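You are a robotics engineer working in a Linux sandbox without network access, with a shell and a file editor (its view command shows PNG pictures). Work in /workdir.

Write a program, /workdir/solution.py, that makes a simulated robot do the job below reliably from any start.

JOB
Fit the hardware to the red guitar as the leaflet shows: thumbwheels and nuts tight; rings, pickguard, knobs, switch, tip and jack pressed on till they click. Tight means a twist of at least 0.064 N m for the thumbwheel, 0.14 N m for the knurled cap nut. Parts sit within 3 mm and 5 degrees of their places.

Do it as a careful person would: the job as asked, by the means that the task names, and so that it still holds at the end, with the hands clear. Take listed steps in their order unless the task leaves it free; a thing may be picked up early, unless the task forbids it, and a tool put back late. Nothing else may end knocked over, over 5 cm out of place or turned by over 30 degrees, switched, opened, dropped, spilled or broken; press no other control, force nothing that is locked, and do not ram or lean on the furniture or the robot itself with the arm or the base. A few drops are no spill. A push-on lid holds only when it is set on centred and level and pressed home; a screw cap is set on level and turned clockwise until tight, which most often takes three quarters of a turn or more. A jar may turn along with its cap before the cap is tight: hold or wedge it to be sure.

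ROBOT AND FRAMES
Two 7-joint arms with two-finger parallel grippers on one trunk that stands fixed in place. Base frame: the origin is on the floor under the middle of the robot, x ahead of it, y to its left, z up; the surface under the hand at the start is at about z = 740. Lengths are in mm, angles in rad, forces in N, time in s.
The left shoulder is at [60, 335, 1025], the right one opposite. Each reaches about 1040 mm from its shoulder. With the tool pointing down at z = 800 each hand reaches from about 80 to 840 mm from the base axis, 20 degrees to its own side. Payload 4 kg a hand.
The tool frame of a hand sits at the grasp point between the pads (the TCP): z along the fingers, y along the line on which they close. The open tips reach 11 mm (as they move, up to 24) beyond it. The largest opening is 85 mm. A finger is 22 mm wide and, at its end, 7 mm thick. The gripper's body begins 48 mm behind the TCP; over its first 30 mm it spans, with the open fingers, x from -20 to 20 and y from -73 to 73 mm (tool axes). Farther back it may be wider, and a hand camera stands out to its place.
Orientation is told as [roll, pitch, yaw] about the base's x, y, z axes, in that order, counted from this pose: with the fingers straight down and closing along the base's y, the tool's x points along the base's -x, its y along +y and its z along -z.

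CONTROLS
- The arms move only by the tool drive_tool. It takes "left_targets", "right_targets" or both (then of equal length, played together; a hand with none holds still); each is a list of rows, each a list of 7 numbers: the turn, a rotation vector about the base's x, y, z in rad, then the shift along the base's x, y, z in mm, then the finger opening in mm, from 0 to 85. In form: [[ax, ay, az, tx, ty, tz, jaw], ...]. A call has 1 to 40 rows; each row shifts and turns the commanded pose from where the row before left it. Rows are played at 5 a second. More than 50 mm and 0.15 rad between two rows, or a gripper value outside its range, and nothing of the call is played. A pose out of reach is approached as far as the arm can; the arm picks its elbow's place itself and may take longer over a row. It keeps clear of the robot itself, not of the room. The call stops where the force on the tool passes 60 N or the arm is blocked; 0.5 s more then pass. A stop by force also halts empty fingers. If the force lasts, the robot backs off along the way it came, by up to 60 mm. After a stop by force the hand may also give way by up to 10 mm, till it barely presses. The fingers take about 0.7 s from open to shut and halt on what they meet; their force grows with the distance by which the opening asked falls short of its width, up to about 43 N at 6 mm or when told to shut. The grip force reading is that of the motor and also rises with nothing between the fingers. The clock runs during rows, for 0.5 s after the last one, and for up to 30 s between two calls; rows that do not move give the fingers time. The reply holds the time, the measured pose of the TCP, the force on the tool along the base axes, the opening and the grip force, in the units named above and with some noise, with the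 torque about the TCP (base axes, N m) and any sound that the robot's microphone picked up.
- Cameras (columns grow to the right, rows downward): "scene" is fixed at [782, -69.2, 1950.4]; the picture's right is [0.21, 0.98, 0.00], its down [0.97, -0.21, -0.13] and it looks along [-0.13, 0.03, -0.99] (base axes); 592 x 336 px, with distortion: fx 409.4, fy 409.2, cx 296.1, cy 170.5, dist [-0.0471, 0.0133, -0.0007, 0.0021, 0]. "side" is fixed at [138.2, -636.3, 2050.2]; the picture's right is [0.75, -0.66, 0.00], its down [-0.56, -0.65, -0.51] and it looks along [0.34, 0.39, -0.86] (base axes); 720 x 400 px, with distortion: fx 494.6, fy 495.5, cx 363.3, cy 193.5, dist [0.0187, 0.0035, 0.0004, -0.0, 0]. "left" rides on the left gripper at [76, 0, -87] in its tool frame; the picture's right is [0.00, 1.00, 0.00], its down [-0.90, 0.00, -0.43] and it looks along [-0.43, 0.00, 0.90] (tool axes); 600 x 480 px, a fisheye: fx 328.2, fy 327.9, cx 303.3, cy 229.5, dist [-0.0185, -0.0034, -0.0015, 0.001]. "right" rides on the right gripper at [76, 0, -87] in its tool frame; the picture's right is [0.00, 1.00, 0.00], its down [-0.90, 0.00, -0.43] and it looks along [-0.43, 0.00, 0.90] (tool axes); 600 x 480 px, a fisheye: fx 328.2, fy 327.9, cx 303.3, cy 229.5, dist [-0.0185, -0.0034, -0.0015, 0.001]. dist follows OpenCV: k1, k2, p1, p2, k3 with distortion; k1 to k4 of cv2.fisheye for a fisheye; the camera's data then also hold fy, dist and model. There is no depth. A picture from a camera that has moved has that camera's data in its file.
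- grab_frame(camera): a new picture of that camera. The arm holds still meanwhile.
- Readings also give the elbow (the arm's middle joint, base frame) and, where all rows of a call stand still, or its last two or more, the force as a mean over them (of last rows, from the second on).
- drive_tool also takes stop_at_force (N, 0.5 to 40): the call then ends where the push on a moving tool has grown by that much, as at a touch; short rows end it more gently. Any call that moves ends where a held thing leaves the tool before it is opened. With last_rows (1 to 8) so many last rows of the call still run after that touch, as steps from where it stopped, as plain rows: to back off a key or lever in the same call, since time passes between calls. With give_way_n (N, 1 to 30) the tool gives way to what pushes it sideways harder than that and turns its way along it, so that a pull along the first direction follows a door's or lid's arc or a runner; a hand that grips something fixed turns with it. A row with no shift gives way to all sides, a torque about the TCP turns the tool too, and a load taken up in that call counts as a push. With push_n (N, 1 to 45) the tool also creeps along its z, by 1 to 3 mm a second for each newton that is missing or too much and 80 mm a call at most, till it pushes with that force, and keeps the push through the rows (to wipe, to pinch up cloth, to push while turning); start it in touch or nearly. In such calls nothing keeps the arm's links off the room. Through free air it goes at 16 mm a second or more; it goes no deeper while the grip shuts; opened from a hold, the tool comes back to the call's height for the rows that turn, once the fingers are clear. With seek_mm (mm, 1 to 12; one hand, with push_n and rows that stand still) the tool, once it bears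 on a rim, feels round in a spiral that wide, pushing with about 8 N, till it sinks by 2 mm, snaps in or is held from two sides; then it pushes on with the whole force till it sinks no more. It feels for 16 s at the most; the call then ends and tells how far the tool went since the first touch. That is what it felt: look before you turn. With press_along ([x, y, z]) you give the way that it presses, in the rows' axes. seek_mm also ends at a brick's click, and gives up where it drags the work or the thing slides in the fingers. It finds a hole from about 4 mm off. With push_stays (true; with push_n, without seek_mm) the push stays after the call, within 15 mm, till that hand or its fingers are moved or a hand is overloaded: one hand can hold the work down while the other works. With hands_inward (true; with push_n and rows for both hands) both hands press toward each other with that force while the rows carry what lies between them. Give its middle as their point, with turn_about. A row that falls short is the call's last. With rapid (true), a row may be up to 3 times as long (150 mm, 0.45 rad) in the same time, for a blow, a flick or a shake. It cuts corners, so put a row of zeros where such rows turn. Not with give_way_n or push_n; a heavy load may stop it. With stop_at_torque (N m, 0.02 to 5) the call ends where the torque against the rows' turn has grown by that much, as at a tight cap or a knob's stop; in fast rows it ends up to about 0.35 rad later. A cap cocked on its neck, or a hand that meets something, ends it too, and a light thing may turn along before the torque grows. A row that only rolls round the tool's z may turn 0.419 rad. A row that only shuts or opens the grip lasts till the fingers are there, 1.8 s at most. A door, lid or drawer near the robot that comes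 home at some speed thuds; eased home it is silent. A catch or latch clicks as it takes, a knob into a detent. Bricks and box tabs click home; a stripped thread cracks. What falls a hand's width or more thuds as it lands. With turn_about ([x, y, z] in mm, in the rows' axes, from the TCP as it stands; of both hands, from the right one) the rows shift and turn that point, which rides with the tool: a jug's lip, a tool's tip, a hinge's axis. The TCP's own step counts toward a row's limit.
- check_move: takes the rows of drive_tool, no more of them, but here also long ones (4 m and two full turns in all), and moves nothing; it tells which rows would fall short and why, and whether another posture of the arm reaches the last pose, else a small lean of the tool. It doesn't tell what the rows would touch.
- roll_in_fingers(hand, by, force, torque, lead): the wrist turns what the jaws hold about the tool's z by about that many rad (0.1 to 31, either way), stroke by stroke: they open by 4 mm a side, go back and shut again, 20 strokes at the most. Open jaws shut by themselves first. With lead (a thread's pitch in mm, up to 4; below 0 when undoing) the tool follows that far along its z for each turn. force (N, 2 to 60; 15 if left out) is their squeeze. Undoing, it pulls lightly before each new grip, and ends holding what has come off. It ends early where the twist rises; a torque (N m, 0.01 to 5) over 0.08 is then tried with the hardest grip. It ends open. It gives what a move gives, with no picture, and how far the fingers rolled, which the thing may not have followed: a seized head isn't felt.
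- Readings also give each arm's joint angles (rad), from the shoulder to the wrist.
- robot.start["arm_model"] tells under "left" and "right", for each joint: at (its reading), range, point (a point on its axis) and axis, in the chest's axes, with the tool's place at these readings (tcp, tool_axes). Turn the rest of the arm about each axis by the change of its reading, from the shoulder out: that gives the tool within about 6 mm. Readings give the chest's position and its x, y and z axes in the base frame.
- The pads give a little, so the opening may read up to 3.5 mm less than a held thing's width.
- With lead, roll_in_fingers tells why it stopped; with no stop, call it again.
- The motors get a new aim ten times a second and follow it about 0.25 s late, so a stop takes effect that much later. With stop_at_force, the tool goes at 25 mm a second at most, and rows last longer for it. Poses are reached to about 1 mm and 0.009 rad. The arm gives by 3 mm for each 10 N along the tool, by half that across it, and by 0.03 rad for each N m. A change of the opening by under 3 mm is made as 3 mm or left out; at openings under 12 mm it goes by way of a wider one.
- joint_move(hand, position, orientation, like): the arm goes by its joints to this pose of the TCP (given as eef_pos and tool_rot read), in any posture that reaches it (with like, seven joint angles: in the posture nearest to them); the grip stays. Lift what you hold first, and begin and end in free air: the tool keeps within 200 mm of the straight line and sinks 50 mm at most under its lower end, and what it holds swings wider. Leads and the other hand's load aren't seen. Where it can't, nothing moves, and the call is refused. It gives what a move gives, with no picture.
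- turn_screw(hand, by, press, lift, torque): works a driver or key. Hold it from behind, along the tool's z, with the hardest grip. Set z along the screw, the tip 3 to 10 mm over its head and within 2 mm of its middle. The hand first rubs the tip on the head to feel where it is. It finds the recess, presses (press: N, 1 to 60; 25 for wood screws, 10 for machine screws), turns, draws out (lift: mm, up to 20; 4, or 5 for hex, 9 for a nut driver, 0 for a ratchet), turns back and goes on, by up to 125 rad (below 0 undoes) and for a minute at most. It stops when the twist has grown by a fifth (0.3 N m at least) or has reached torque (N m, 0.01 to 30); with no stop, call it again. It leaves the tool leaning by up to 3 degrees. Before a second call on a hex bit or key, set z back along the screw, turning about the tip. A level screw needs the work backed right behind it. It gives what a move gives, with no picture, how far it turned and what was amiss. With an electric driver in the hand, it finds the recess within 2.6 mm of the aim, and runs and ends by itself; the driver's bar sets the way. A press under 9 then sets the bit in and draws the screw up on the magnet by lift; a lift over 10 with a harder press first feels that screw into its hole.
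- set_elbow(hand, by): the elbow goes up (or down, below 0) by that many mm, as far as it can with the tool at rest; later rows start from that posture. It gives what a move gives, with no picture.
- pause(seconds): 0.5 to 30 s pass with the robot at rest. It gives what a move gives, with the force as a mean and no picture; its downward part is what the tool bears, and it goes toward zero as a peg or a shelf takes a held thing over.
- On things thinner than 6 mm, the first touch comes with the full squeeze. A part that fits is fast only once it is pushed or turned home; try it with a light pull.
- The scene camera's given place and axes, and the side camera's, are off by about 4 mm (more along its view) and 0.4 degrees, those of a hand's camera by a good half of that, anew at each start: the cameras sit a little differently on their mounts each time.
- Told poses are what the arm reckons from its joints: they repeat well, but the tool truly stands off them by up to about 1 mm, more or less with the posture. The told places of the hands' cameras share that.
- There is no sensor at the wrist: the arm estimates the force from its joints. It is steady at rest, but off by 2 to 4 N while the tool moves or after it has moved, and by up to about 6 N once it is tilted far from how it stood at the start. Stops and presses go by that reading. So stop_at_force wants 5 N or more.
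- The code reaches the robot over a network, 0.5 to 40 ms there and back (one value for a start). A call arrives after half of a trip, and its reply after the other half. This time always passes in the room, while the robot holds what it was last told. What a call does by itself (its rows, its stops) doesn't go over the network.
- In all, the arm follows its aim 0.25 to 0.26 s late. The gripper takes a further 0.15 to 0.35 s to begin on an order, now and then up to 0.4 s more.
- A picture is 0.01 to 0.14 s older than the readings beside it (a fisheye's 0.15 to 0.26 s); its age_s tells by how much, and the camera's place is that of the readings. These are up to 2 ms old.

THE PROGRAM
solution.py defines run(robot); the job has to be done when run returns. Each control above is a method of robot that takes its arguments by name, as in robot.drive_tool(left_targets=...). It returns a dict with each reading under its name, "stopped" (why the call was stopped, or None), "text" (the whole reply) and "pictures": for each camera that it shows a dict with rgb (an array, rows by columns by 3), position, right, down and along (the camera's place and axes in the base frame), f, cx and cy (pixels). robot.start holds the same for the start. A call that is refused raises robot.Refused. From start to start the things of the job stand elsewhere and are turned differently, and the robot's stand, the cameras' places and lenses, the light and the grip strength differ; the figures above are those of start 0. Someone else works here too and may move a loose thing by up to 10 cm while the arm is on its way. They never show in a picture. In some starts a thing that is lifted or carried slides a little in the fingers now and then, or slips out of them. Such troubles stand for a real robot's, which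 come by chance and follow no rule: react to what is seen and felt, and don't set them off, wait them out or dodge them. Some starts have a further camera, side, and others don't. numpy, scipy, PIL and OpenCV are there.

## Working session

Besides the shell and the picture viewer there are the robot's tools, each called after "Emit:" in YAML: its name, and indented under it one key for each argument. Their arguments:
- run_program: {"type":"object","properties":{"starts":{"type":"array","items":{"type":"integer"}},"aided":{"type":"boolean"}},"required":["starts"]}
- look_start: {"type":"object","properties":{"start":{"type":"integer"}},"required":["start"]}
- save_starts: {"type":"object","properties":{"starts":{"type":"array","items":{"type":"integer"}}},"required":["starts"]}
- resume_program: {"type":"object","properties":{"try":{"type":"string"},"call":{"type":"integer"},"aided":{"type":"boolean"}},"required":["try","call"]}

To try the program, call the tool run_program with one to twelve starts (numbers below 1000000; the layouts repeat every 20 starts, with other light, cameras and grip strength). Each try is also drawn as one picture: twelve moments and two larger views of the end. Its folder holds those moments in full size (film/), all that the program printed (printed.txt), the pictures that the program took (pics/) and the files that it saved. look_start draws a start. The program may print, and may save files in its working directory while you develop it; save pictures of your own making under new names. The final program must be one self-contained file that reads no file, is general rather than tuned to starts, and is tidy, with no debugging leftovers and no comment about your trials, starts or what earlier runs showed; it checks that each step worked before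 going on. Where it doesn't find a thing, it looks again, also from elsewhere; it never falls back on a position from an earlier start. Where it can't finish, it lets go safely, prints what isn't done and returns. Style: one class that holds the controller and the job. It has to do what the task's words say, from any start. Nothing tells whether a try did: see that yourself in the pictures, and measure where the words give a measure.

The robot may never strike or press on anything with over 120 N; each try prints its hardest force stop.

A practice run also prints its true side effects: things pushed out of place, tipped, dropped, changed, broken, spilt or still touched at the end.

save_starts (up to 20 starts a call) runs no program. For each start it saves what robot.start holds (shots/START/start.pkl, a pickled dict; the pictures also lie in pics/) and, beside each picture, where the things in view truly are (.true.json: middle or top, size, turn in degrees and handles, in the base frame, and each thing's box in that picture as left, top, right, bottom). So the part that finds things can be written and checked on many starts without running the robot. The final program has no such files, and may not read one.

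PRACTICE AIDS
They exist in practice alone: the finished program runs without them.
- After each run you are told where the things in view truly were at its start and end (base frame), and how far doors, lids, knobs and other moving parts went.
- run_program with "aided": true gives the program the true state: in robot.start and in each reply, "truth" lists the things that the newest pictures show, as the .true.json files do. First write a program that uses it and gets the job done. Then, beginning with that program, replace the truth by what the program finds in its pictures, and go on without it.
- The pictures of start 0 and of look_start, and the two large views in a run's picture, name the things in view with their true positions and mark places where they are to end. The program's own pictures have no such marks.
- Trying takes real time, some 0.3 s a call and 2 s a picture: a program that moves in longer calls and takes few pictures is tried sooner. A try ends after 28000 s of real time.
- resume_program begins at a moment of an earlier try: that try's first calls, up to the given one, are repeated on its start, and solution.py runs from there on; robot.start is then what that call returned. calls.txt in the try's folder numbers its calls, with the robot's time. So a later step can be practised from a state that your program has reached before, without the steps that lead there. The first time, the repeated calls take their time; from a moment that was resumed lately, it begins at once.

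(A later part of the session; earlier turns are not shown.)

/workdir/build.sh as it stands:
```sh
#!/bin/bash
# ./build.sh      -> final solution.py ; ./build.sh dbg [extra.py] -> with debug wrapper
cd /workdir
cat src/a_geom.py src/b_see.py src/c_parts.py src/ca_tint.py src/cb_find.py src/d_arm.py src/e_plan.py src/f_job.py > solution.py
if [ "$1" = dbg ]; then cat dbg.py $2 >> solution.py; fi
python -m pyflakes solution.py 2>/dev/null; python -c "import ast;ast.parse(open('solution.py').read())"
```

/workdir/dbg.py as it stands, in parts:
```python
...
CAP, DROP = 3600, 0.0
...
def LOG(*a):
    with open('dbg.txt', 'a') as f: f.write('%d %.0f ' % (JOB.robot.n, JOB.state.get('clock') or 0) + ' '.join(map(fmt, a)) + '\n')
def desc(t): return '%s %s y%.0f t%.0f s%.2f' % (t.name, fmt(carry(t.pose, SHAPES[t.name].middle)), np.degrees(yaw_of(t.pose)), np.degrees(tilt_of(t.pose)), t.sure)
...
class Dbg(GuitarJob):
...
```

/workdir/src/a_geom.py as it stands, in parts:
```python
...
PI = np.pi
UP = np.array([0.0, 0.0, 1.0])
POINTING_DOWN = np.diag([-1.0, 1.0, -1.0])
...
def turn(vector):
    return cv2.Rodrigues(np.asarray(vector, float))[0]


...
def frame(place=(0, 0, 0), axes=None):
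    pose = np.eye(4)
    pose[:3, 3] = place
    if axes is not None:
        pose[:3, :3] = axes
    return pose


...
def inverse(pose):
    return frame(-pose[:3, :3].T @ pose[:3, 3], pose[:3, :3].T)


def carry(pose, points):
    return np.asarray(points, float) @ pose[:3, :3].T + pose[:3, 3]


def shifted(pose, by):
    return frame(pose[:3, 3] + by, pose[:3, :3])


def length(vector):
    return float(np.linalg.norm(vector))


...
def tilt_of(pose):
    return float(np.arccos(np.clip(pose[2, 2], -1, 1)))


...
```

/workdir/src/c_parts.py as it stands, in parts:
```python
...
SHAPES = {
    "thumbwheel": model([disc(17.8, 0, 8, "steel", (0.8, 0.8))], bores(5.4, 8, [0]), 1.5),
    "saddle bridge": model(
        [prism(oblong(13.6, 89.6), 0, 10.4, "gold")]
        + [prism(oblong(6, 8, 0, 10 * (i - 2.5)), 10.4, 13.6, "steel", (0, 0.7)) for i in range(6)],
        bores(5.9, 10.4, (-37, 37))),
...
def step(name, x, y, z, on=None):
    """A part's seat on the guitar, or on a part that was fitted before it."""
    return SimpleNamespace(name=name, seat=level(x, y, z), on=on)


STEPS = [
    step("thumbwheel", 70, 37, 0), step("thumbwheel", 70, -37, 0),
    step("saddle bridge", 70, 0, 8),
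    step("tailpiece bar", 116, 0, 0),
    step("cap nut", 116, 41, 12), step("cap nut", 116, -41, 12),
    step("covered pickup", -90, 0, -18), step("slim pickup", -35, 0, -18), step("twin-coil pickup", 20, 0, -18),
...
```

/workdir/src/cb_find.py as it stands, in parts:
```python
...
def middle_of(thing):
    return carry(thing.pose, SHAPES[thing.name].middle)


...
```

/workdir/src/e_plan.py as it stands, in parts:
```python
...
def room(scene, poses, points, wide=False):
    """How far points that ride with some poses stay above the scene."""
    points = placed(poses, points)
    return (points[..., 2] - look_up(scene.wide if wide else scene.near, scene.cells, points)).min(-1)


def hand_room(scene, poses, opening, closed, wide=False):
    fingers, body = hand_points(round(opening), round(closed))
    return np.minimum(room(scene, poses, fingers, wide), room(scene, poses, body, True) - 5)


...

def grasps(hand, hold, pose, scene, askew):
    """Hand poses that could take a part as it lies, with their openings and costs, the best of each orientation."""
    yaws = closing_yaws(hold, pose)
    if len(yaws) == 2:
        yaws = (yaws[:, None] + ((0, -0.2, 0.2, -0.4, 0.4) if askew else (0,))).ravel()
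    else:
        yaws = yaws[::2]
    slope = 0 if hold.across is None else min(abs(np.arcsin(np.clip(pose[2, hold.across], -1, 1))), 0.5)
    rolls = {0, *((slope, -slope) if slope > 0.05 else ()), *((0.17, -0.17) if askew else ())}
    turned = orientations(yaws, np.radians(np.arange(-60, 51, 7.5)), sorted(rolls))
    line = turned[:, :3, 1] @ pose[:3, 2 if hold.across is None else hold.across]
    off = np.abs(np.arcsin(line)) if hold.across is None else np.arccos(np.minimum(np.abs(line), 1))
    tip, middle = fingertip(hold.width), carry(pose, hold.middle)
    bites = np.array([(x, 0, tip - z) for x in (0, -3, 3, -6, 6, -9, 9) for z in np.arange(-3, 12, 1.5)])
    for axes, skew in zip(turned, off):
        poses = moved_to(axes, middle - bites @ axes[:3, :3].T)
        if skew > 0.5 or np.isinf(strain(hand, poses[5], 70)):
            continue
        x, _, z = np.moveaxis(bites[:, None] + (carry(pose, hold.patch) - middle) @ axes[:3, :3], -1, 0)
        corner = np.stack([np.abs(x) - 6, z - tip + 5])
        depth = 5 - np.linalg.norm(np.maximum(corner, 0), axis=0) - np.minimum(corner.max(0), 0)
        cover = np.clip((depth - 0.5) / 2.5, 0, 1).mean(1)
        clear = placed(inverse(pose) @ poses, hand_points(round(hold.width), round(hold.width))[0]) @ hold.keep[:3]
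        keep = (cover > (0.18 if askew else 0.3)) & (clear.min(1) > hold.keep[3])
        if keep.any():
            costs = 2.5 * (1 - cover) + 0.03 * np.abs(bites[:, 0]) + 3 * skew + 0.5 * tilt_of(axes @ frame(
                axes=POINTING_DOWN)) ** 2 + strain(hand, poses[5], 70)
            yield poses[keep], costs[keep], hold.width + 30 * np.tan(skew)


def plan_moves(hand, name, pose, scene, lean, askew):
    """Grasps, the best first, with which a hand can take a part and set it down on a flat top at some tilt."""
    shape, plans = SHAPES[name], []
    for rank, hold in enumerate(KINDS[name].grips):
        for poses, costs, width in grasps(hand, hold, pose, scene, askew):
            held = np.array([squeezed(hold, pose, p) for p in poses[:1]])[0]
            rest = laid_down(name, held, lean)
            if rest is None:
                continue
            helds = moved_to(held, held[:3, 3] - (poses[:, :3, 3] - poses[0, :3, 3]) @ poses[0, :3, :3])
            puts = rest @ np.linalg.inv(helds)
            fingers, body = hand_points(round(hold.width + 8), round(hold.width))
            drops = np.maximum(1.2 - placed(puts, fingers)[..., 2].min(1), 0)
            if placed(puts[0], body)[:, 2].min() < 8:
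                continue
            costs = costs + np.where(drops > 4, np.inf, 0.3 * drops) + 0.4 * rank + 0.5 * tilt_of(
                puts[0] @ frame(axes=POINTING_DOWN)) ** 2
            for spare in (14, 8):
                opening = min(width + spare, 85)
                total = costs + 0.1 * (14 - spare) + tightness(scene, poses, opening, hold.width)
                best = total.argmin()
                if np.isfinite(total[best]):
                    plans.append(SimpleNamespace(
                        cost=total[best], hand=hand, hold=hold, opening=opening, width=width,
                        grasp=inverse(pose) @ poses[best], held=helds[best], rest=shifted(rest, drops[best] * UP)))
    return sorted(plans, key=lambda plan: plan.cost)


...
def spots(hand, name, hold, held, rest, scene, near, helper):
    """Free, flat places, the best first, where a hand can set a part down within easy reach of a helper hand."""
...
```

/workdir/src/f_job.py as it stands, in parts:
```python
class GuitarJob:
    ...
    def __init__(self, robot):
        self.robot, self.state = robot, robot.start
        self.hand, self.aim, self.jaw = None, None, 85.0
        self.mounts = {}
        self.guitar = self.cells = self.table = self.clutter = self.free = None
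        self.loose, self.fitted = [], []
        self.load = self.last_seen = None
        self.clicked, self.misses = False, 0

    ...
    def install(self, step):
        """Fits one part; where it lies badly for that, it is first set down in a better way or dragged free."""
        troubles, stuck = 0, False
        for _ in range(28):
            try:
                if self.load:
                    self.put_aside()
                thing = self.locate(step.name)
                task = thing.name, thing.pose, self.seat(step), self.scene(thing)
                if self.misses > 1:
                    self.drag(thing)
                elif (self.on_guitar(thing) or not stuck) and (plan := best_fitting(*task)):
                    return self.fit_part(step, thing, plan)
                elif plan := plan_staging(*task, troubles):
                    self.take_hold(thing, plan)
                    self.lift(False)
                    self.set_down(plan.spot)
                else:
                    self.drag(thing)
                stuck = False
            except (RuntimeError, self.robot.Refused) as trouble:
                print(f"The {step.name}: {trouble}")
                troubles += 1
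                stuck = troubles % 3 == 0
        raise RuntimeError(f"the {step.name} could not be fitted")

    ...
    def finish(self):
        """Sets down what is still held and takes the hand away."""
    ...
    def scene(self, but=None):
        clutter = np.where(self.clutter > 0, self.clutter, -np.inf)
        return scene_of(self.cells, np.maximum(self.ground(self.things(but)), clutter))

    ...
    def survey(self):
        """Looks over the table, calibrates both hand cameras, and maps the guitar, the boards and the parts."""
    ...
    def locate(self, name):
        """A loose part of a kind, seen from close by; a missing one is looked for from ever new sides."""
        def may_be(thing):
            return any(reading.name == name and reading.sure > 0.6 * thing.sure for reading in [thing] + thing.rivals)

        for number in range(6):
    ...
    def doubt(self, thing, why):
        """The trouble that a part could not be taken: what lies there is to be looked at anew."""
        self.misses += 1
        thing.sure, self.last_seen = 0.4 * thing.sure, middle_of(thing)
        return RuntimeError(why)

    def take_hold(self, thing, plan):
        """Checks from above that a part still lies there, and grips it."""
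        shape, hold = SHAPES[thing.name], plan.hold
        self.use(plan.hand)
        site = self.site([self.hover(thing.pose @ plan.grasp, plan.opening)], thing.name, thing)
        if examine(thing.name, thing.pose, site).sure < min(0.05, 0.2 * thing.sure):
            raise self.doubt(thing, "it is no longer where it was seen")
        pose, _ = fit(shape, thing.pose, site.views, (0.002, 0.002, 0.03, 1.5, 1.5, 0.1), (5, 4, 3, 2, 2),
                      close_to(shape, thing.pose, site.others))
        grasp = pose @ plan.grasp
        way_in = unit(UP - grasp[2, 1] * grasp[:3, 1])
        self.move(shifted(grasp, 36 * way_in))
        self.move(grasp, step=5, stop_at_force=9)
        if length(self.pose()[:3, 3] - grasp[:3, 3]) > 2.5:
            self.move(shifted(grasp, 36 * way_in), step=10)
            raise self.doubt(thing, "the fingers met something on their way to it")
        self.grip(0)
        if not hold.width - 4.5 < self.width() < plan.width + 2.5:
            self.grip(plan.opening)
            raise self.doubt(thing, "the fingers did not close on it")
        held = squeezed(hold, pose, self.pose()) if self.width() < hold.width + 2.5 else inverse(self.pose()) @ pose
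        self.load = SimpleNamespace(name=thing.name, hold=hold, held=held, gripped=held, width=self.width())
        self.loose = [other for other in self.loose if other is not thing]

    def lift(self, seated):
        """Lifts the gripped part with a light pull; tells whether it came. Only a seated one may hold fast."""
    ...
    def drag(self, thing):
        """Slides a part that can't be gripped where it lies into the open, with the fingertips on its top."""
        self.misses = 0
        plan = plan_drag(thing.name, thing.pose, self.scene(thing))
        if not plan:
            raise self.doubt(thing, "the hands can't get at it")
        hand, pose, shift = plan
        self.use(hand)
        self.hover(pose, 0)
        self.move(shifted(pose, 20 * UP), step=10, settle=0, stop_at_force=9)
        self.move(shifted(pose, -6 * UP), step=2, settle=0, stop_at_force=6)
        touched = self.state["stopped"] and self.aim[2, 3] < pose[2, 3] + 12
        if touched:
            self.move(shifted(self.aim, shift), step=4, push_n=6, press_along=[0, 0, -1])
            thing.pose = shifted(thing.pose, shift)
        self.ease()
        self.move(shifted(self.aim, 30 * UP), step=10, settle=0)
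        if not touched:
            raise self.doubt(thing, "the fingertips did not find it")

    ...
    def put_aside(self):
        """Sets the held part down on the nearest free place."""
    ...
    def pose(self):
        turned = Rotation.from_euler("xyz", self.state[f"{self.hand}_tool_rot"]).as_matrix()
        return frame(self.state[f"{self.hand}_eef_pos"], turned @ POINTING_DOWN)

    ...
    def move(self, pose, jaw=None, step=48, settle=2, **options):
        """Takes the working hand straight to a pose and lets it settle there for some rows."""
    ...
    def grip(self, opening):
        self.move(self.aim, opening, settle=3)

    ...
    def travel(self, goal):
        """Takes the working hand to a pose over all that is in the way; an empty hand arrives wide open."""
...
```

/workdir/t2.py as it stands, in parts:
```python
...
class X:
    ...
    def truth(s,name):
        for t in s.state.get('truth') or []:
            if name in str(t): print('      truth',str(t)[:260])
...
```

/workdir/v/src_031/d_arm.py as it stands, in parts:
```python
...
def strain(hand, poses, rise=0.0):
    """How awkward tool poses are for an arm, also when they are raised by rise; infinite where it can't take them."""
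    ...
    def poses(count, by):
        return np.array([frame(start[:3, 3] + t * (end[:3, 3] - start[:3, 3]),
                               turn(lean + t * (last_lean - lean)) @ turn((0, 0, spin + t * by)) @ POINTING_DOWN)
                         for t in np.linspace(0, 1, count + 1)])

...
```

```bash
cd /workdir && python - <<'E'
def sub(f,a,b,n=1):
    s=open('src/'+f).read(); assert s.count(a)==n,(f,a,s.count(a)); open('src/'+f,'w').write(s.replace(a,b))
sub('e_plan.py','''            costs = costs + np.where(drops > 4, np.inf, 0.3 * drops) + 0.4 * rank + 0.5 * tilt_of(
                puts[0] @ frame(axes=POINTING_DOWN)) ** 2
''','''            costs = costs + np.where(drops > 4, np.inf, 0.3 * drops) + 0.4 * rank + slant_cost(puts[0])
''')
sub('e_plan.py','''+ 3 * skew + 0.5 * tilt_of(axes @ frame(
                axes=POINTING_DOWN)) ** 2 + strain(hand, poses[5], 70)
''','''+ 3 * skew + slant_cost(axes) + strain(hand, poses[5], 70)
''')
sub('e_plan.py','''def grasps(hand''','''def slant_cost(pose):
    """What it costs that a hand doesn't point straight down."""
    slant = PI - tilt_of(pose)
    return 0.5 * slant ** 2 + 4 * max(slant - 1.1, 0)


def grasps(hand''')
sub('f_job.py','self.loose, self.fitted = [], []','self.loose, self.fitted, self.shunned = [], [], []')
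sub('f_job.py','''        troubles, stuck = 0, False
''','''        troubles, stuck, self.shunned = 0, False, []
''')
sub('f_job.py','''            return any(reading.name == name and reading.sure > 0.6 * thing.sure for reading in [thing] + thing.rivals)
''','''            return (any(reading.name == name and reading.sure > 0.6 * thing.sure for reading in [thing] + thing.rivals)
                    and (number == 5 or all(length(middle_of(thing) - place) > 20 for place in self.shunned)))
''')
sub('f_job.py','''        if not plan:
            raise self.doubt(thing, "the hands can't get at it")
''','''        if not plan:
            raise self.shun(thing, "the hands can't get at it")
''')
sub('f_job.py','''            raise self.doubt(thing, "the fingertips did not find it")''','''            raise self.shun(thing, "the fingertips did not find it")''')
sub('f_job.py','''    def take_hold(self''','''    def shun(self, thing, why):
        """The trouble that a part could not be dragged: if it was faint, it is sought elsewhere first."""
        if thing.sure < 0.14:
            self.shunned.append(middle_of(thing))
        return self.doubt(thing, why)

    def take_hold(self''')
E
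cat > x4.py <<'E'


# test of the righting manoeuvres: parts are put down the wrong way on purpose, then made ready for fitting
CAP = 4000
def spoil(s, step, rng, mode):
    thing = s.locate(step.name); name = step.name; shape = SHAPES[name]; scene = s.scene(thing)
    hand = 'left' if thing.pose[1, 3] > 0 else 'right'
    plans = plan_moves(hand, name, thing.pose, scene, 0, False)
    for p in sorted(plans, key=lambda p: p.cost + (-3 if mode == 'flip' else 3) * (PI - tilt_of(p.grasp)))[:6]:
        S = spots(hand, name, p.hold, p.held, p.rest, scene, thing.pose[:3, 3], hand)
        if not S: continue
        line = p.held[1, :3]; best = None
        for spot in S[:40:4]:
            m = carry(spot, shape.middle)
            for side in (1, -1):
                R = turn(side * (1.95 if 'pickup' not in name or 'ring' in name else 2.5) * line) if mode == 'flip' else turn(side * (1.15 if name != 'control plate' else rng.uniform(1.2, 1.9)) * shape.long)
                for yaw in (0, PI):
                    P = frame(m, spot[:3, :3] @ turn((0, 0, yaw)) @ R) @ frame(-shape.middle); T = P @ inverse(p.held)
                    up = max(6 - room(scene, P, shape.skin), 5 - hand_room(scene, T, 85, p.width, True)); T = shifted(T, up * UP)
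                    c = strain(hand, T, 50) + 0.03 * up + slant_cost(T)
                    if np.isfinite(c) and (best is None or c < best[0]): best = c, T, m, up
        if best:
            p.spot = S[0]; s.take_hold(thing, p); s.lift(False); s.travel(best[1]); s.load = None; s.grip(85); s.move(shifted(s.aim, 40 * UP)); s.last_seen = best[2]
            LOG(' DROP', name, s.aim[:3, 3], mode, 'up', best[3]); return True
    LOG('   cannot spoil', name, mode)
def trial(s):
    s.survey(); rng = np.random.default_rng(int(abs(s.guitar[0, 3]) * 100)); s.fit_part = lambda *a: LOG(' READY', desc(a[1]), [(q.get('centre'), q.get('tilt')) for q in (s.truth['things'] if isinstance(s.truth, dict) else s.truth or ()) if a[1].name in str(q.get('name'))])
    for k, mode in ((2, 'roll'), (3, 'roll'), (9, 'flip'), (11, 'flip'), (12, 'roll'), (2, 'flip'), (3, 'flip'), (6 + int(rng.integers(3)), 'flip')):
        try:
            LOG('== SPOIL', STEPS[k].name, mode)
            if s.load: s.put_aside()
            if spoil(s, STEPS[k], rng, mode): s.install(STEPS[k])
        except (RuntimeError, LookupError, s.robot.Refused) as e: LOG('PRINT FAILED', e)
    s.finish()
Dbg.run = trial
E
./build.sh dbg x4.py; ./both.sh u12.py "range(24)"
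```

```text
control plate t180 at [  6. -87.  16.] 5 l g2 c2.8 pick45 put62 z774->t73|l g1 c1.6 pick15 put58 z790->t0 6s
control plate t180 at [ 28. -54.  16.] 23 r g2 c2.5 pick45 put62 z770->t73|r g1 c2.0 pick15 put58 z790->t0 5s
control plate t180 at [-257.   -0.  -20.] 17 l g2 c2.9 pick45 put62 z782->t73|l g1 c1.6 pick15 put58 z790->t0 5s
control plate t73 at [-114.  124.   16.] 11 l g1 c2.9 pick0 put73 z786->t0 0s
pickguard t180 at [-294.  201.  -37.] 22 l g2 c3.1 pick60 put55 z835->t69 4s
pickguard t180 at [-321.  250.  -37.] 10 l g2 c2.9 pick60 put60 z833->t69 4s
pickguard t180 at [-326.  120.  -31.] 16 l g1 c3.1 pick60 put62 z839->t69 5s
pickguard t180 at [-334.  249.  -37.] 4 l g1 c2.4 pick60 put51 z833->t69 4s
pickup ring t180 at [-122.  102.    5.] 21 l g4 c4.6 pick60 put51 z829->t69 5s
pickup ring t180 at [-276.  218.  -39.] 20 l g3 c6.5 pick23 put89 z811->t69 4s
pickup ring t180 at [-314.   22.  -32.] 15 l g3 c5.6 pick30 put81 z807->t69 6s
pickup ring t180 at [-345.  131.  -32.] 3 l g4 c4.6 pick60 put51 z829->t69 5s
pickup ring t180 at [-355.  -10.  -30.] 14 l g4 c5.1 pick60 put51 z829->t69 3s
pickup ring t180 at [-387.   95.  -31.] 2 l g4 c4.6 pick60 put51 z829->t69 4s
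pickup ring t180 at [-426.   61.  -31.] 8 l g3 c6.2 pick23 put89 z811->t69 3s
pickup ring t180 at [-74.  83.   4.] 9 l g4 c5.8 pick52 put59 z827->t69 6s
saddle bridge t180 at [ 461. -145.  -37.] 0 r g2 c3.4 pick45 put66 z811->t69 2s
saddle bridge t180 at [139.  29.   7.] 6 r g1 c2.6 pick60 put51 z822->t69 3s
saddle bridge t90 at [ 409. -120.  -29.] 18 r g4 c3.9 pick45 put49 z834->t69 2s
saddle bridge t90 at [58. 16.  7.] 12 r g3 c5.0 pick15 put76 z837->t69 3s
tailpiece bar t180 at [128.  63.   9.] 13 r g1 c2.5 pick60 put51 z835->t69 4s
tailpiece bar t180 at [159.  -1.   9.] 7 r g1 c3.7 pick30 put81 z827->t69 4s
tailpiece bar t180 at [162.  15.   9.] 1 r g2 c2.5 pick53 put59 z833->t69 3s
tailpiece bar t90 at [145.  16.   9.] 19 r g4 c3.7 pick30 put62 z847->t69 3s
z 12 of 12
z 12 of 12
```

Emit:
run_program:
  starts: [140,141,142,143,144,146]
  aided: true

```text
start 140: the program crashed; ended at 129 s after 61 calls; force stops 0; side effects: none; picture: runs/037_start140/film.png
truly, at the start (base frame, mm): painted guitar middle [676.0, -52.0, 773.0], turned -89.0 degrees; covered pickup middle [501.0, 391.0, 763.0], turned 115.0 degrees; twin-coil pickup middle [653.0, 370.0, 763.0], turned -128.0 degrees; slim pickup middle [534.0, 260.0, 763.0], turned -54.0 degrees; control plate middle [711.0, 218.0, 764.0], turned 0.0 degrees; saddle bridge middle [556.0, -325.0, 755.0], turned -90.0 degrees; tailpiece bar middle [876.0, -352.0, 748.0], turned -148.0 degrees; pickup ring middle [692.0, 498.0, 744.0], turned -87.0 degrees; pickup ring middle [654.0, 292.0, 752.0], turned -90.0 degrees; control knob middle [639.0, -385.0, 756.0], turned -90.0 degrees; control knob middle [743.0, -406.0, 756.0], turned -174.0 degrees; control knob middle [522.0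, -551.0, 748.0], turned 158.0 degrees; pickguard middle [813.0, 311.0, 752.0], turned -166.0 degrees; thumbwheel middle [558.0, -366.0, 752.0], turned 158.0 degrees; knurled cap nut middle [803.0, -448.0, 755.0], turned -134.0 degrees; thumbwheel middle [580.0, -430.0, 752.0], turned -153.0 degrees
truly, at the end (base frame, mm): painted guitar middle [676.0, -52.0, 773.0], turned -89.0 degrees; covered pickup middle [501.0, 391.0, 763.0], turned 115.0 degrees; twin-coil pickup middle [653.0, 370.0, 763.0], turned -128.0 degrees; slim pickup middle [534.0, 260.0, 763.0], turned -54.0 degrees; control plate middle [711.0, 218.0, 764.0], turned 0.0 degrees; saddle bridge middle [609.0, -319.0, 755.0], turned -105.0 degrees; tailpiece bar middle [876.0, -352.0, 748.0], turned -148.0 degrees; pickup ring middle [692.0, 498.0, 744.0], turned -87.0 degrees; pickup ring middle [654.0, 292.0, 752.0], turned -90.0 degrees; control knob middle [639.0, -385.0, 756.0], turned -90.0 degrees; control knob middle [743.0, -406.0, 756.0], turned -174.0 degrees; control knob middle [522.0, -551.0, 748.0], turned 158.0 degrees; pickguard middle [813.0, 311.0, 752.0], turned -166.0 degrees; thumbwheel middle [558.0, -366.0, 752.0], turned 158.0 degrees; knurled cap nut middle [803.0, -448.0, 755.0], turned -134.0 degrees; thumbwheel middle [580.0, -430.0, 752.0], turned -153.0 degrees
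rng, mode): s.install(STEPS[k])
                                      ~~~~~~~~~^^^^^^^^^^
  File "solution.py", line 2157, in install
    LOG('== STEP', len(s.fitted) + 1, step.name, 'cpu', time.process_time()); s.snap(); super().install(step)
                                                                              ~~~~~~^^
  File "solution.py", line 2144, in snap
    pickle.dump(d, open('state%d.pkl' % s.robot.n, 'wb')); pickle.dump(s.views, open('views.pkl', 'wb'))
    ~~~~~~~~~~~^^^^^^^^^^^^^^^^^^^^^^^^^^^^^^^^^^^^^^^^^^
AttributeError: Can't get local object 'trial.<locals>.<lambda>'

Traceback (most recent call last):
  File "solution.py", line 2203, in run
    finally: JOB.snap(); LOG('END cpu', time.process_time())
             ~~~~~~~~^^
  File "solution.py", line 2144, in snap
    pickle.dump(d, open('state%d.pkl' % s.robot.n, 'wb')); pickle.dump(s.views, open('views.pkl', 'wb'))
    ~~~~~~~~~~~^^^^^^^^^^^^^^^^^^^^^^^^^^^^^^^^^^^^^^^^^^
AttributeError: Can't get local object 'trial.<locals>.<lambda>'

start 141: the program crashed; ended at 112 s after 60 calls; force stops 0; side effects: none; picture: runs/037_start141/film.png
truly, at the start (base frame, mm): painted guitar middle [465.0, -98.0, 773.0], turned -88.0 degrees; covered pickup middle [302.0, 419.0, 755.0], turned -27.0 degrees; twin-coil pickup middle [288.0, 241.0, 762.0], turned -75.0 degrees; slim pickup middle [266.0, 155.0, 755.0], turned 11.0 degrees; control plate middle [511.0, 168.0, 764.0], turned 0.0 degrees; saddle bridge middle [419.0, -366.0, 755.0], turned -102.0 degrees; tailpiece bar middle [333.0, -466.0, 756.0], turned -76.0 degrees; pickup ring middle [481.0, 333.0, 752.0], turned -52.0 degrees; pickup ring middle [454.0, 242.0, 752.0], turned -90.0 degrees; control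 knob middle [439.0, -435.0, 756.0], turned -90.0 degrees; control knob middle [633.0, -410.0, 748.0], turned -154.0 degrees; control knob middle [635.0, -469.0, 748.0], turned 144.0 degrees; pickguard middle [612.0, 367.0, 749.0], turned -105.0 degrees; thumbwheel middle [346.0, -417.0, 752.0], turned -132.0 degrees; knurled cap nut middle [341.0, -594.0, 747.0], turned 60.0 degrees; thumbwheel middle [473.0, -602.0, 744.0], turned 104.0 degrees
truly, at the end (base frame, mm): painted guitar middle [465.0, -98.0, 773.0], turned -88.0 degrees; covered pickup middle [302.0, 419.0, 755.0], turned -27.0 degrees; twin-coil pickup middle [288.0, 241.0, 762.0], turned -75.0 degrees; slim pickup middle [266.0, 155.0, 755.0], turned 11.0 degrees; control plate middle [511.0, 168.0, 764.0], turned 0.0 degrees; saddle bridge middle [434.0, -483.0, 755.0], turned -90.0 degrees; tailpiece bar middle [333.0, -466.0, 756.0], turned -76.0 degrees; pickup ring middle [481.0, 333.0, 752.0], turned -52.0 degrees; pickup ring middle [454.0, 242.0, 752.0], turned -90.0 degrees; control knob middle [439.0, -435.0, 756.0], turned -90.0 degrees; control knob middle [633.0, -410.0, 748.0], turned -154.0 degrees; control knob middle [635.0, -469.0, 748.0], turned 144.0 degrees; pickguard middle [612.0, 367.0, 749.0], turned -105.0 degrees; thumbwheel middle [346.0, -417.0, 752.0], turned -132.0 degrees; knurled cap nut middle [341.0, -594.0, 747.0], turned 60.0 degrees; thumbwheel middle [473.0, -602.0, 744.0], turned 104.0 degrees
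rng, mode): s.install(STEPS[k])
                                      ~~~~~~~~~^^^^^^^^^^
  File "solution.py", line 2157, in install
    LOG('== STEP', len(s.fitted) + 1, step.name, 'cpu', time.process_time()); s.snap(); super().install(step)
                                                                              ~~~~~~^^
  File "solution.py", line 2144, in snap
    pickle.dump(d, open('state%d.pkl' % s.robot.n, 'wb')); pickle.dump(s.views, open('views.pkl', 'wb'))
    ~~~~~~~~~~~^^^^^^^^^^^^^^^^^^^^^^^^^^^^^^^^^^^^^^^^^^
AttributeError: Can't get local object 'trial.<locals>.<lambda>'

Traceback (most recent call last):
  File "solution.py", line 2203, in run
    finally: JOB.snap(); LOG('END cpu', time.process_time())
             ~~~~~~~~^^
  File "solution.py", line 2144, in snap
    pickle.dump(d, open('state%d.pkl' % s.robot.n, 'wb')); pickle.dump(s.views, open('views.pkl', 'wb'))
    ~~~~~~~~~~~^^^^^^^^^^^^^^^^^^^^^^^^^^^^^^^^^^^^^^^^^^
AttributeError: Can't get local object 'trial.<locals>.<lambda>'

start 142: the program crashed; ended at 115 s after 59 calls; force stops 0; side effects: none; picture: runs/037_start142/film.png
truly, at the start (base frame, mm): painted guitar middle [594.0, 41.0, 773.0], turned -87.0 degrees; covered pickup middle [459.0, 530.0, 760.0], turned 160.0 degrees; twin-coil pickup middle [466.0, 406.0, 763.0], turned -144.0 degrees; slim pickup middle [662.0, 308.0, 763.0], turned 152.0 degrees; control plate middle [865.0, 399.0, 757.0], turned -105.0 degrees; saddle bridge middle [470.0, -357.0, 755.0], turned -88.0 degrees; tailpiece bar middle [828.0, -273.0, 748.0], turned 106.0 degrees; pickup ring middle [576.0, 507.0, 752.0], turned -15.0 degrees; pickup ring middle [604.0, 392.0, 752.0], turned -90.0 degrees; control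 knob middle [589.0, -285.0, 756.0], turned -90.0 degrees; control knob middle [543.0, -275.0, 756.0], turned 104.0 degrees; control knob middle [686.0, -414.0, 748.0], turned 177.0 degrees; pickguard middle [713.0, 435.0, 754.0], turned -90.0 degrees; thumbwheel middle [659.0, -283.0, 752.0], turned 122.0 degrees; knurled cap nut middle [514.0, -422.0, 747.0], turned -49.0 degrees; thumbwheel middle [539.0, -313.0, 752.0], turned -9.0 degrees
truly, at the end (base frame, mm): painted guitar middle [594.0, 41.0, 773.0], turned -87.0 degrees; covered pickup middle [459.0, 530.0, 760.0], turned 160.0 degrees; twin-coil pickup middle [466.0, 406.0, 763.0], turned -144.0 degrees; slim pickup middle [662.0, 308.0, 763.0], turned 152.0 degrees; control plate middle [865.0, 399.0, 757.0], turned -105.0 degrees; saddle bridge middle [463.0, -509.0, 747.0], turned 57.0 degrees; tailpiece bar middle [828.0, -273.0, 748.0], turned 106.0 degrees; pickup ring middle [576.0, 507.0, 752.0], turned -15.0 degrees; pickup ring middle [604.0, 392.0, 752.0], turned -90.0 degrees; control knob middle [589.0, -285.0, 756.0], turned -90.0 degrees; control knob middle [543.0, -275.0, 756.0], turned 104.0 degrees; control knob middle [686.0, -414.0, 748.0], turned 177.0 degrees; pickguard middle [713.0, 435.0, 754.0], turned -90.0 degrees; thumbwheel middle [659.0, -283.0, 752.0], turned 122.0 degrees; knurled cap nut middle [514.0, -422.0, 747.0], turned -49.0 degrees; thumbwheel middle [539.0, -313.0, 752.0], turned -9.0 degrees
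rng, mode): s.install(STEPS[k])
                                      ~~~~~~~~~^^^^^^^^^^
  File "solution.py", line 2157, in install
    LOG('== STEP', len(s.fitted) + 1, step.name, 'cpu', time.process_time()); s.snap(); super().install(step)
                                                                              ~~~~~~^^
  File "solution.py", line 2144, in snap
    pickle.dump(d, open('state%d.pkl' % s.robot.n, 'wb')); pickle.dump(s.views, open('views.pkl', 'wb'))
    ~~~~~~~~~~~^^^^^^^^^^^^^^^^^^^^^^^^^^^^^^^^^^^^^^^^^^
AttributeError: Can't get local object 'trial.<locals>.<lambda>'

Traceback (most recent call last):
  File "solution.py", line 2203, in run
    finally: JOB.snap(); LOG('END cpu', time.process_time())
             ~~~~~~~~^^
  File "solution.py", line 2144, in snap
    pickle.dump(d, open('state%d.pkl' % s.robot.n, 'wb')); pickle.dump(s.views, open('views.pkl', 'wb'))
    ~~~~~~~~~~~^^^^^^^^^^^^^^^^^^^^^^^^^^^^^^^^^^^^^^^^^^
AttributeError: Can't get local object 'trial.<locals>.<lambda>'

start 143: the program crashed; ended at 119 s after 60 calls; force stops 0; side effects: none; picture: runs/037_start143/film.png
truly, at the start (base frame, mm): painted guitar middle [635.0, 39.0, 773.0], turned -87.0 degrees; covered pickup middle [742.0, 525.0, 759.0], turned -81.0 degrees; twin-coil pickup middle [551.0, 410.0, 763.0], turned -11.0 degrees; slim pickup middle [507.0, 552.0, 755.0], turned 54.0 degrees; control plate middle [650.0, 312.0, 764.0], turned -178.0 degrees; saddle bridge middle [651.0, -423.0, 747.0], turned 89.0 degrees; tailpiece bar middle [711.0, -225.0, 756.0], turned -90.0 degrees; pickup ring middle [609.0, 534.0, 749.0], turned 143.0 degrees; pickup ring middle [637.0, 384.0, 752.0], turned -87.0 degrees; control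 knob middle [639.0, -285.0, 756.0], turned -90.0 degrees; control knob middle [553.0, -344.0, 756.0], turned -88.0 degrees; control knob middle [524.0, -302.0, 756.0], turned 178.0 degrees; pickguard middle [807.0, 384.0, 750.0], turned -169.0 degrees; thumbwheel middle [557.0, -438.0, 744.0], turned 20.0 degrees; knurled cap nut middle [771.0, -317.0, 755.0], turned 38.0 degrees; thumbwheel middle [512.0, -264.0, 752.0], turned -25.0 degrees
truly, at the end (base frame, mm): painted guitar middle [635.0, 39.0, 773.0], turned -87.0 degrees; covered pickup middle [742.0, 525.0, 759.0], turned -81.0 degrees; twin-coil pickup middle [551.0, 410.0, 763.0], turned -11.0 degrees; slim pickup middle [507.0, 552.0, 755.0], turned 54.0 degrees; control plate middle [650.0, 312.0, 764.0], turned -178.0 degrees; saddle bridge middle [624.0, -513.0, 747.0], turned -104.0 degrees; tailpiece bar middle [711.0, -225.0, 756.0], turned -90.0 degrees; pickup ring middle [609.0, 534.0, 749.0], turned 143.0 degrees; pickup ring middle [637.0, 384.0, 752.0], turned -87.0 degrees; control knob middle [639.0, -285.0, 756.0], turned -90.0 degrees; control knob middle [553.0, -344.0, 756.0], turned -88.0 degrees; control knob middle [524.0, -302.0, 756.0], turned 178.0 degrees; pickguard middle [807.0, 384.0, 750.0], turned -169.0 degrees; thumbwheel middle [557.0, -438.0, 744.0], turned 20.0 degrees; knurled cap nut middle [771.0, -317.0, 755.0], turned 38.0 degrees; thumbwheel middle [512.0, -264.0, 752.0], turned -25.0 degrees
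rng, mode): s.install(STEPS[k])
                                      ~~~~~~~~~^^^^^^^^^^
  File "solution.py", line 2157, in install
    LOG('== STEP', len(s.fitted) + 1, step.name, 'cpu', time.process_time()); s.snap(); super().install(step)
                                                                              ~~~~~~^^
  File "solution.py", line 2144, in snap
    pickle.dump(d, open('state%d.pkl' % s.robot.n, 'wb')); pickle.dump(s.views, open('views.pkl', 'wb'))
    ~~~~~~~~~~~^^^^^^^^^^^^^^^^^^^^^^^^^^^^^^^^^^^^^^^^^^
AttributeError: Can't get local object 'trial.<locals>.<lambda>'

Traceback (most recent call last):
  File "solution.py", line 2203, in run
    finally: JOB.snap(); LOG('END cpu', time.process_time())
             ~~~~~~~~^^
  File "solution.py", line 2144, in snap
    pickle.dump(d, open('state%d.pkl' % s.robot.n, 'wb')); pickle.dump(s.views, open('views.pkl', 'wb'))
    ~~~~~~~~~~~^^^^^^^^^^^^^^^^^^^^^^^^^^^^^^^^^^^^^^^^^^
AttributeError: Can't get local object 'trial.<locals>.<lambda>'

start 144: the program crashed; ended at 102 s after 59 calls; force stops 0; side effects: none; picture: runs/037_start144/film.png
truly, at the start (base frame, mm): painted guitar middle [625.0, -2.0, 773.0], turned -90.0 degrees; covered pickup middle [459.0, 478.0, 759.0], turned -84.0 degrees; twin-coil pickup middle [563.0, 487.0, 759.0], turned 167.0 degrees; slim pickup middle [440.0, 366.0, 763.0], turned -35.0 degrees; control plate middle [640.0, 262.0, 764.0], turned -1.0 degrees; saddle bridge middle [535.0, -278.0, 755.0], turned 127.0 degrees; tailpiece bar middle [488.0, -444.0, 748.0], turned 84.0 degrees; pickup ring middle [871.0, 365.0, 744.0], turned -41.0 degrees; pickup ring middle [585.0, 338.0, 752.0], turned -91.0 degrees; control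 knob middle [589.0, -335.0, 756.0], turned -90.0 degrees; control knob middle [784.0, -357.0, 748.0], turned -167.0 degrees; control knob middle [534.0, -520.0, 748.0], turned -160.0 degrees; pickguard middle [670.0, 452.0, 752.0], turned -108.0 degrees; thumbwheel middle [477.0, -335.0, 752.0], turned -90.0 degrees; knurled cap nut middle [608.0, -450.0, 747.0], turned -81.0 degrees; thumbwheel middle [586.0, -375.0, 752.0], turned 67.0 degrees
truly, at the end (base frame, mm): painted guitar middle [625.0, -2.0, 773.0], turned -90.0 degrees; covered pickup middle [459.0, 478.0, 759.0], turned -84.0 degrees; twin-coil pickup middle [563.0, 487.0, 759.0], turned 167.0 degrees; slim pickup middle [440.0, 366.0, 763.0], turned -35.0 degrees; control plate middle [640.0, 262.0, 764.0], turned -1.0 degrees; saddle bridge middle [667.0, -396.0, 755.0], turned -60.0 degrees; tailpiece bar middle [488.0, -444.0, 748.0], turned 84.0 degrees; pickup ring middle [871.0, 365.0, 744.0], turned -41.0 degrees; pickup ring middle [585.0, 338.0, 752.0], turned -91.0 degrees; control knob middle [589.0, -335.0, 756.0], turned -90.0 degrees; control knob middle [784.0, -357.0, 748.0], turned -167.0 degrees; control knob middle [534.0, -520.0, 748.0], turned -160.0 degrees; pickguard middle [670.0, 452.0, 752.0], turned -108.0 degrees; thumbwheel middle [477.0, -335.0, 752.0], turned -90.0 degrees; knurled cap nut middle [608.0, -450.0, 747.0], turned -81.0 degrees; thumbwheel middle [586.0, -375.0, 752.0], turned 67.0 degrees
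rng, mode): s.install(STEPS[k])
                                      ~~~~~~~~~^^^^^^^^^^
  File "solution.py", line 2157, in install
    LOG('== STEP', len(s.fitted) + 1, step.name, 'cpu', time.process_time()); s.snap(); super().install(step)
                                                                              ~~~~~~^^
  File "solution.py", line 2144, in snap
    pickle.dump(d, open('state%d.pkl' % s.robot.n, 'wb')); pickle.dump(s.views, open('views.pkl', 'wb'))
    ~~~~~~~~~~~^^^^^^^^^^^^^^^^^^^^^^^^^^^^^^^^^^^^^^^^^^
AttributeError: Can't get local object 'trial.<locals>.<lambda>'

Traceback (most recent call last):
  File "solution.py", line 2203, in run
    finally: JOB.snap(); LOG('END cpu', time.process_time())
             ~~~~~~~~^^
  File "solution.py", line 2144, in snap
    pickle.dump(d, open('state%d.pkl' % s.robot.n, 'wb')); pickle.dump(s.views, open('views.pkl', 'wb'))
    ~~~~~~~~~~~^^^^^^^^^^^^^^^^^^^^^^^^^^^^^^^^^^^^^^^^^^
AttributeError: Can't get local object 'trial.<locals>.<lambda>'

start 146: the program crashed; ended at 106 s after 60 calls; force stops 0; side effects: none; picture: runs/037_start146/film.png
truly, at the start (base frame, mm): painted guitar middle [623.0, -47.0, 773.0], turned -89.0 degrees; covered pickup middle [671.0, 488.0, 755.0], turned -149.0 degrees; twin-coil pickup middle [486.0, 487.0, 755.0], turned -172.0 degrees; slim pickup middle [493.0, 293.0, 763.0], turned 172.0 degrees; control plate middle [710.0, 225.0, 764.0], turned -179.0 degrees; saddle bridge middle [475.0, -478.0, 754.0], turned 1.0 degrees; tailpiece bar middle [661.0, -325.0, 756.0], turned -90.0 degrees; pickup ring middle [851.0, 246.0, 744.0], turned 21.0 degrees; pickup ring middle [606.0, 287.0, 752.0], turned -88.0 degrees; control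 knob middle [589.0, -385.0, 756.0], turned -90.0 degrees; control knob middle [522.0, -403.0, 756.0], turned -155.0 degrees; control knob middle [543.0, -588.0, 748.0], turned 148.0 degrees; pickguard middle [714.0, 333.0, 754.0], turned -88.0 degrees; thumbwheel middle [687.0, -381.0, 752.0], turned 75.0 degrees; knurled cap nut middle [748.0, -374.0, 755.0], turned -115.0 degrees; thumbwheel middle [552.0, -360.0, 752.0], turned 9.0 degrees
truly, at the end (base frame, mm): painted guitar middle [623.0, -47.0, 773.0], turned -89.0 degrees; covered pickup middle [671.0, 488.0, 755.0], turned -149.0 degrees; twin-coil pickup middle [486.0, 487.0, 755.0], turned -172.0 degrees; slim pickup middle [493.0, 293.0, 763.0], turned 172.0 degrees; control plate middle [710.0, 225.0, 764.0], turned -179.0 degrees; saddle bridge middle [520.0, -492.0, 747.0], turned 83.0 degrees; tailpiece bar middle [661.0, -325.0, 756.0], turned -90.0 degrees; pickup ring middle [851.0, 246.0, 744.0], turned 21.0 degrees; pickup ring middle [606.0, 287.0, 752.0], turned -88.0 degrees; control knob middle [589.0, -385.0, 756.0], turned -90.0 degrees; control knob middle [522.0, -403.0, 756.0], turned -155.0 degrees; control knob middle [543.0, -588.0, 748.0], turned 148.0 degrees; pickguard middle [714.0, 333.0, 754.0], turned -88.0 degrees; thumbwheel middle [687.0, -381.0, 752.0], turned 75.0 degrees; knurled cap nut middle [748.0, -374.0, 755.0], turned -115.0 degrees; thumbwheel middle [552.0, -360.0, 752.0], turned 9.0 degrees
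rng, mode): s.install(STEPS[k])
                                      ~~~~~~~~~^^^^^^^^^^
  File "solution.py", line 2157, in install
    LOG('== STEP', len(s.fitted) + 1, step.name, 'cpu', time.process_time()); s.snap(); super().install(step)
                                                                              ~~~~~~^^
  File "solution.py", line 2144, in snap
    pickle.dump(d, open('state%d.pkl' % s.robot.n, 'wb')); pickle.dump(s.views, open('views.pkl', 'wb'))
    ~~~~~~~~~~~^^^^^^^^^^^^^^^^^^^^^^^^^^^^^^^^^^^^^^^^^^
AttributeError: Can't get local object 'trial.<locals>.<lambda>'

Traceback (most recent call last):
  File "solution.py", line 2203, in run
    finally: JOB.snap(); LOG('END cpu', time.process_time())
             ~~~~~~~~^^
  File "solution.py", line 2144, in snap
    pickle.dump(d, open('state%d.pkl' % s.robot.n, 'wb')); pickle.dump(s.views, open('views.pkl', 'wb'))
    ~~~~~~~~~~~^^^^^^^^^^^^^^^^^^^^^^^^^^^^^^^^^^^^^^^^^^
AttributeError: Can't get local object 'trial.<locals>.<lambda>'
```

```bash
cd /workdir && sed -i 's/s.fit_part = lambda \*a:/Dbg.fit_part = lambda s, *a:/' x4.py && ./build.sh dbg x4.py
```

```text
(no output)
```

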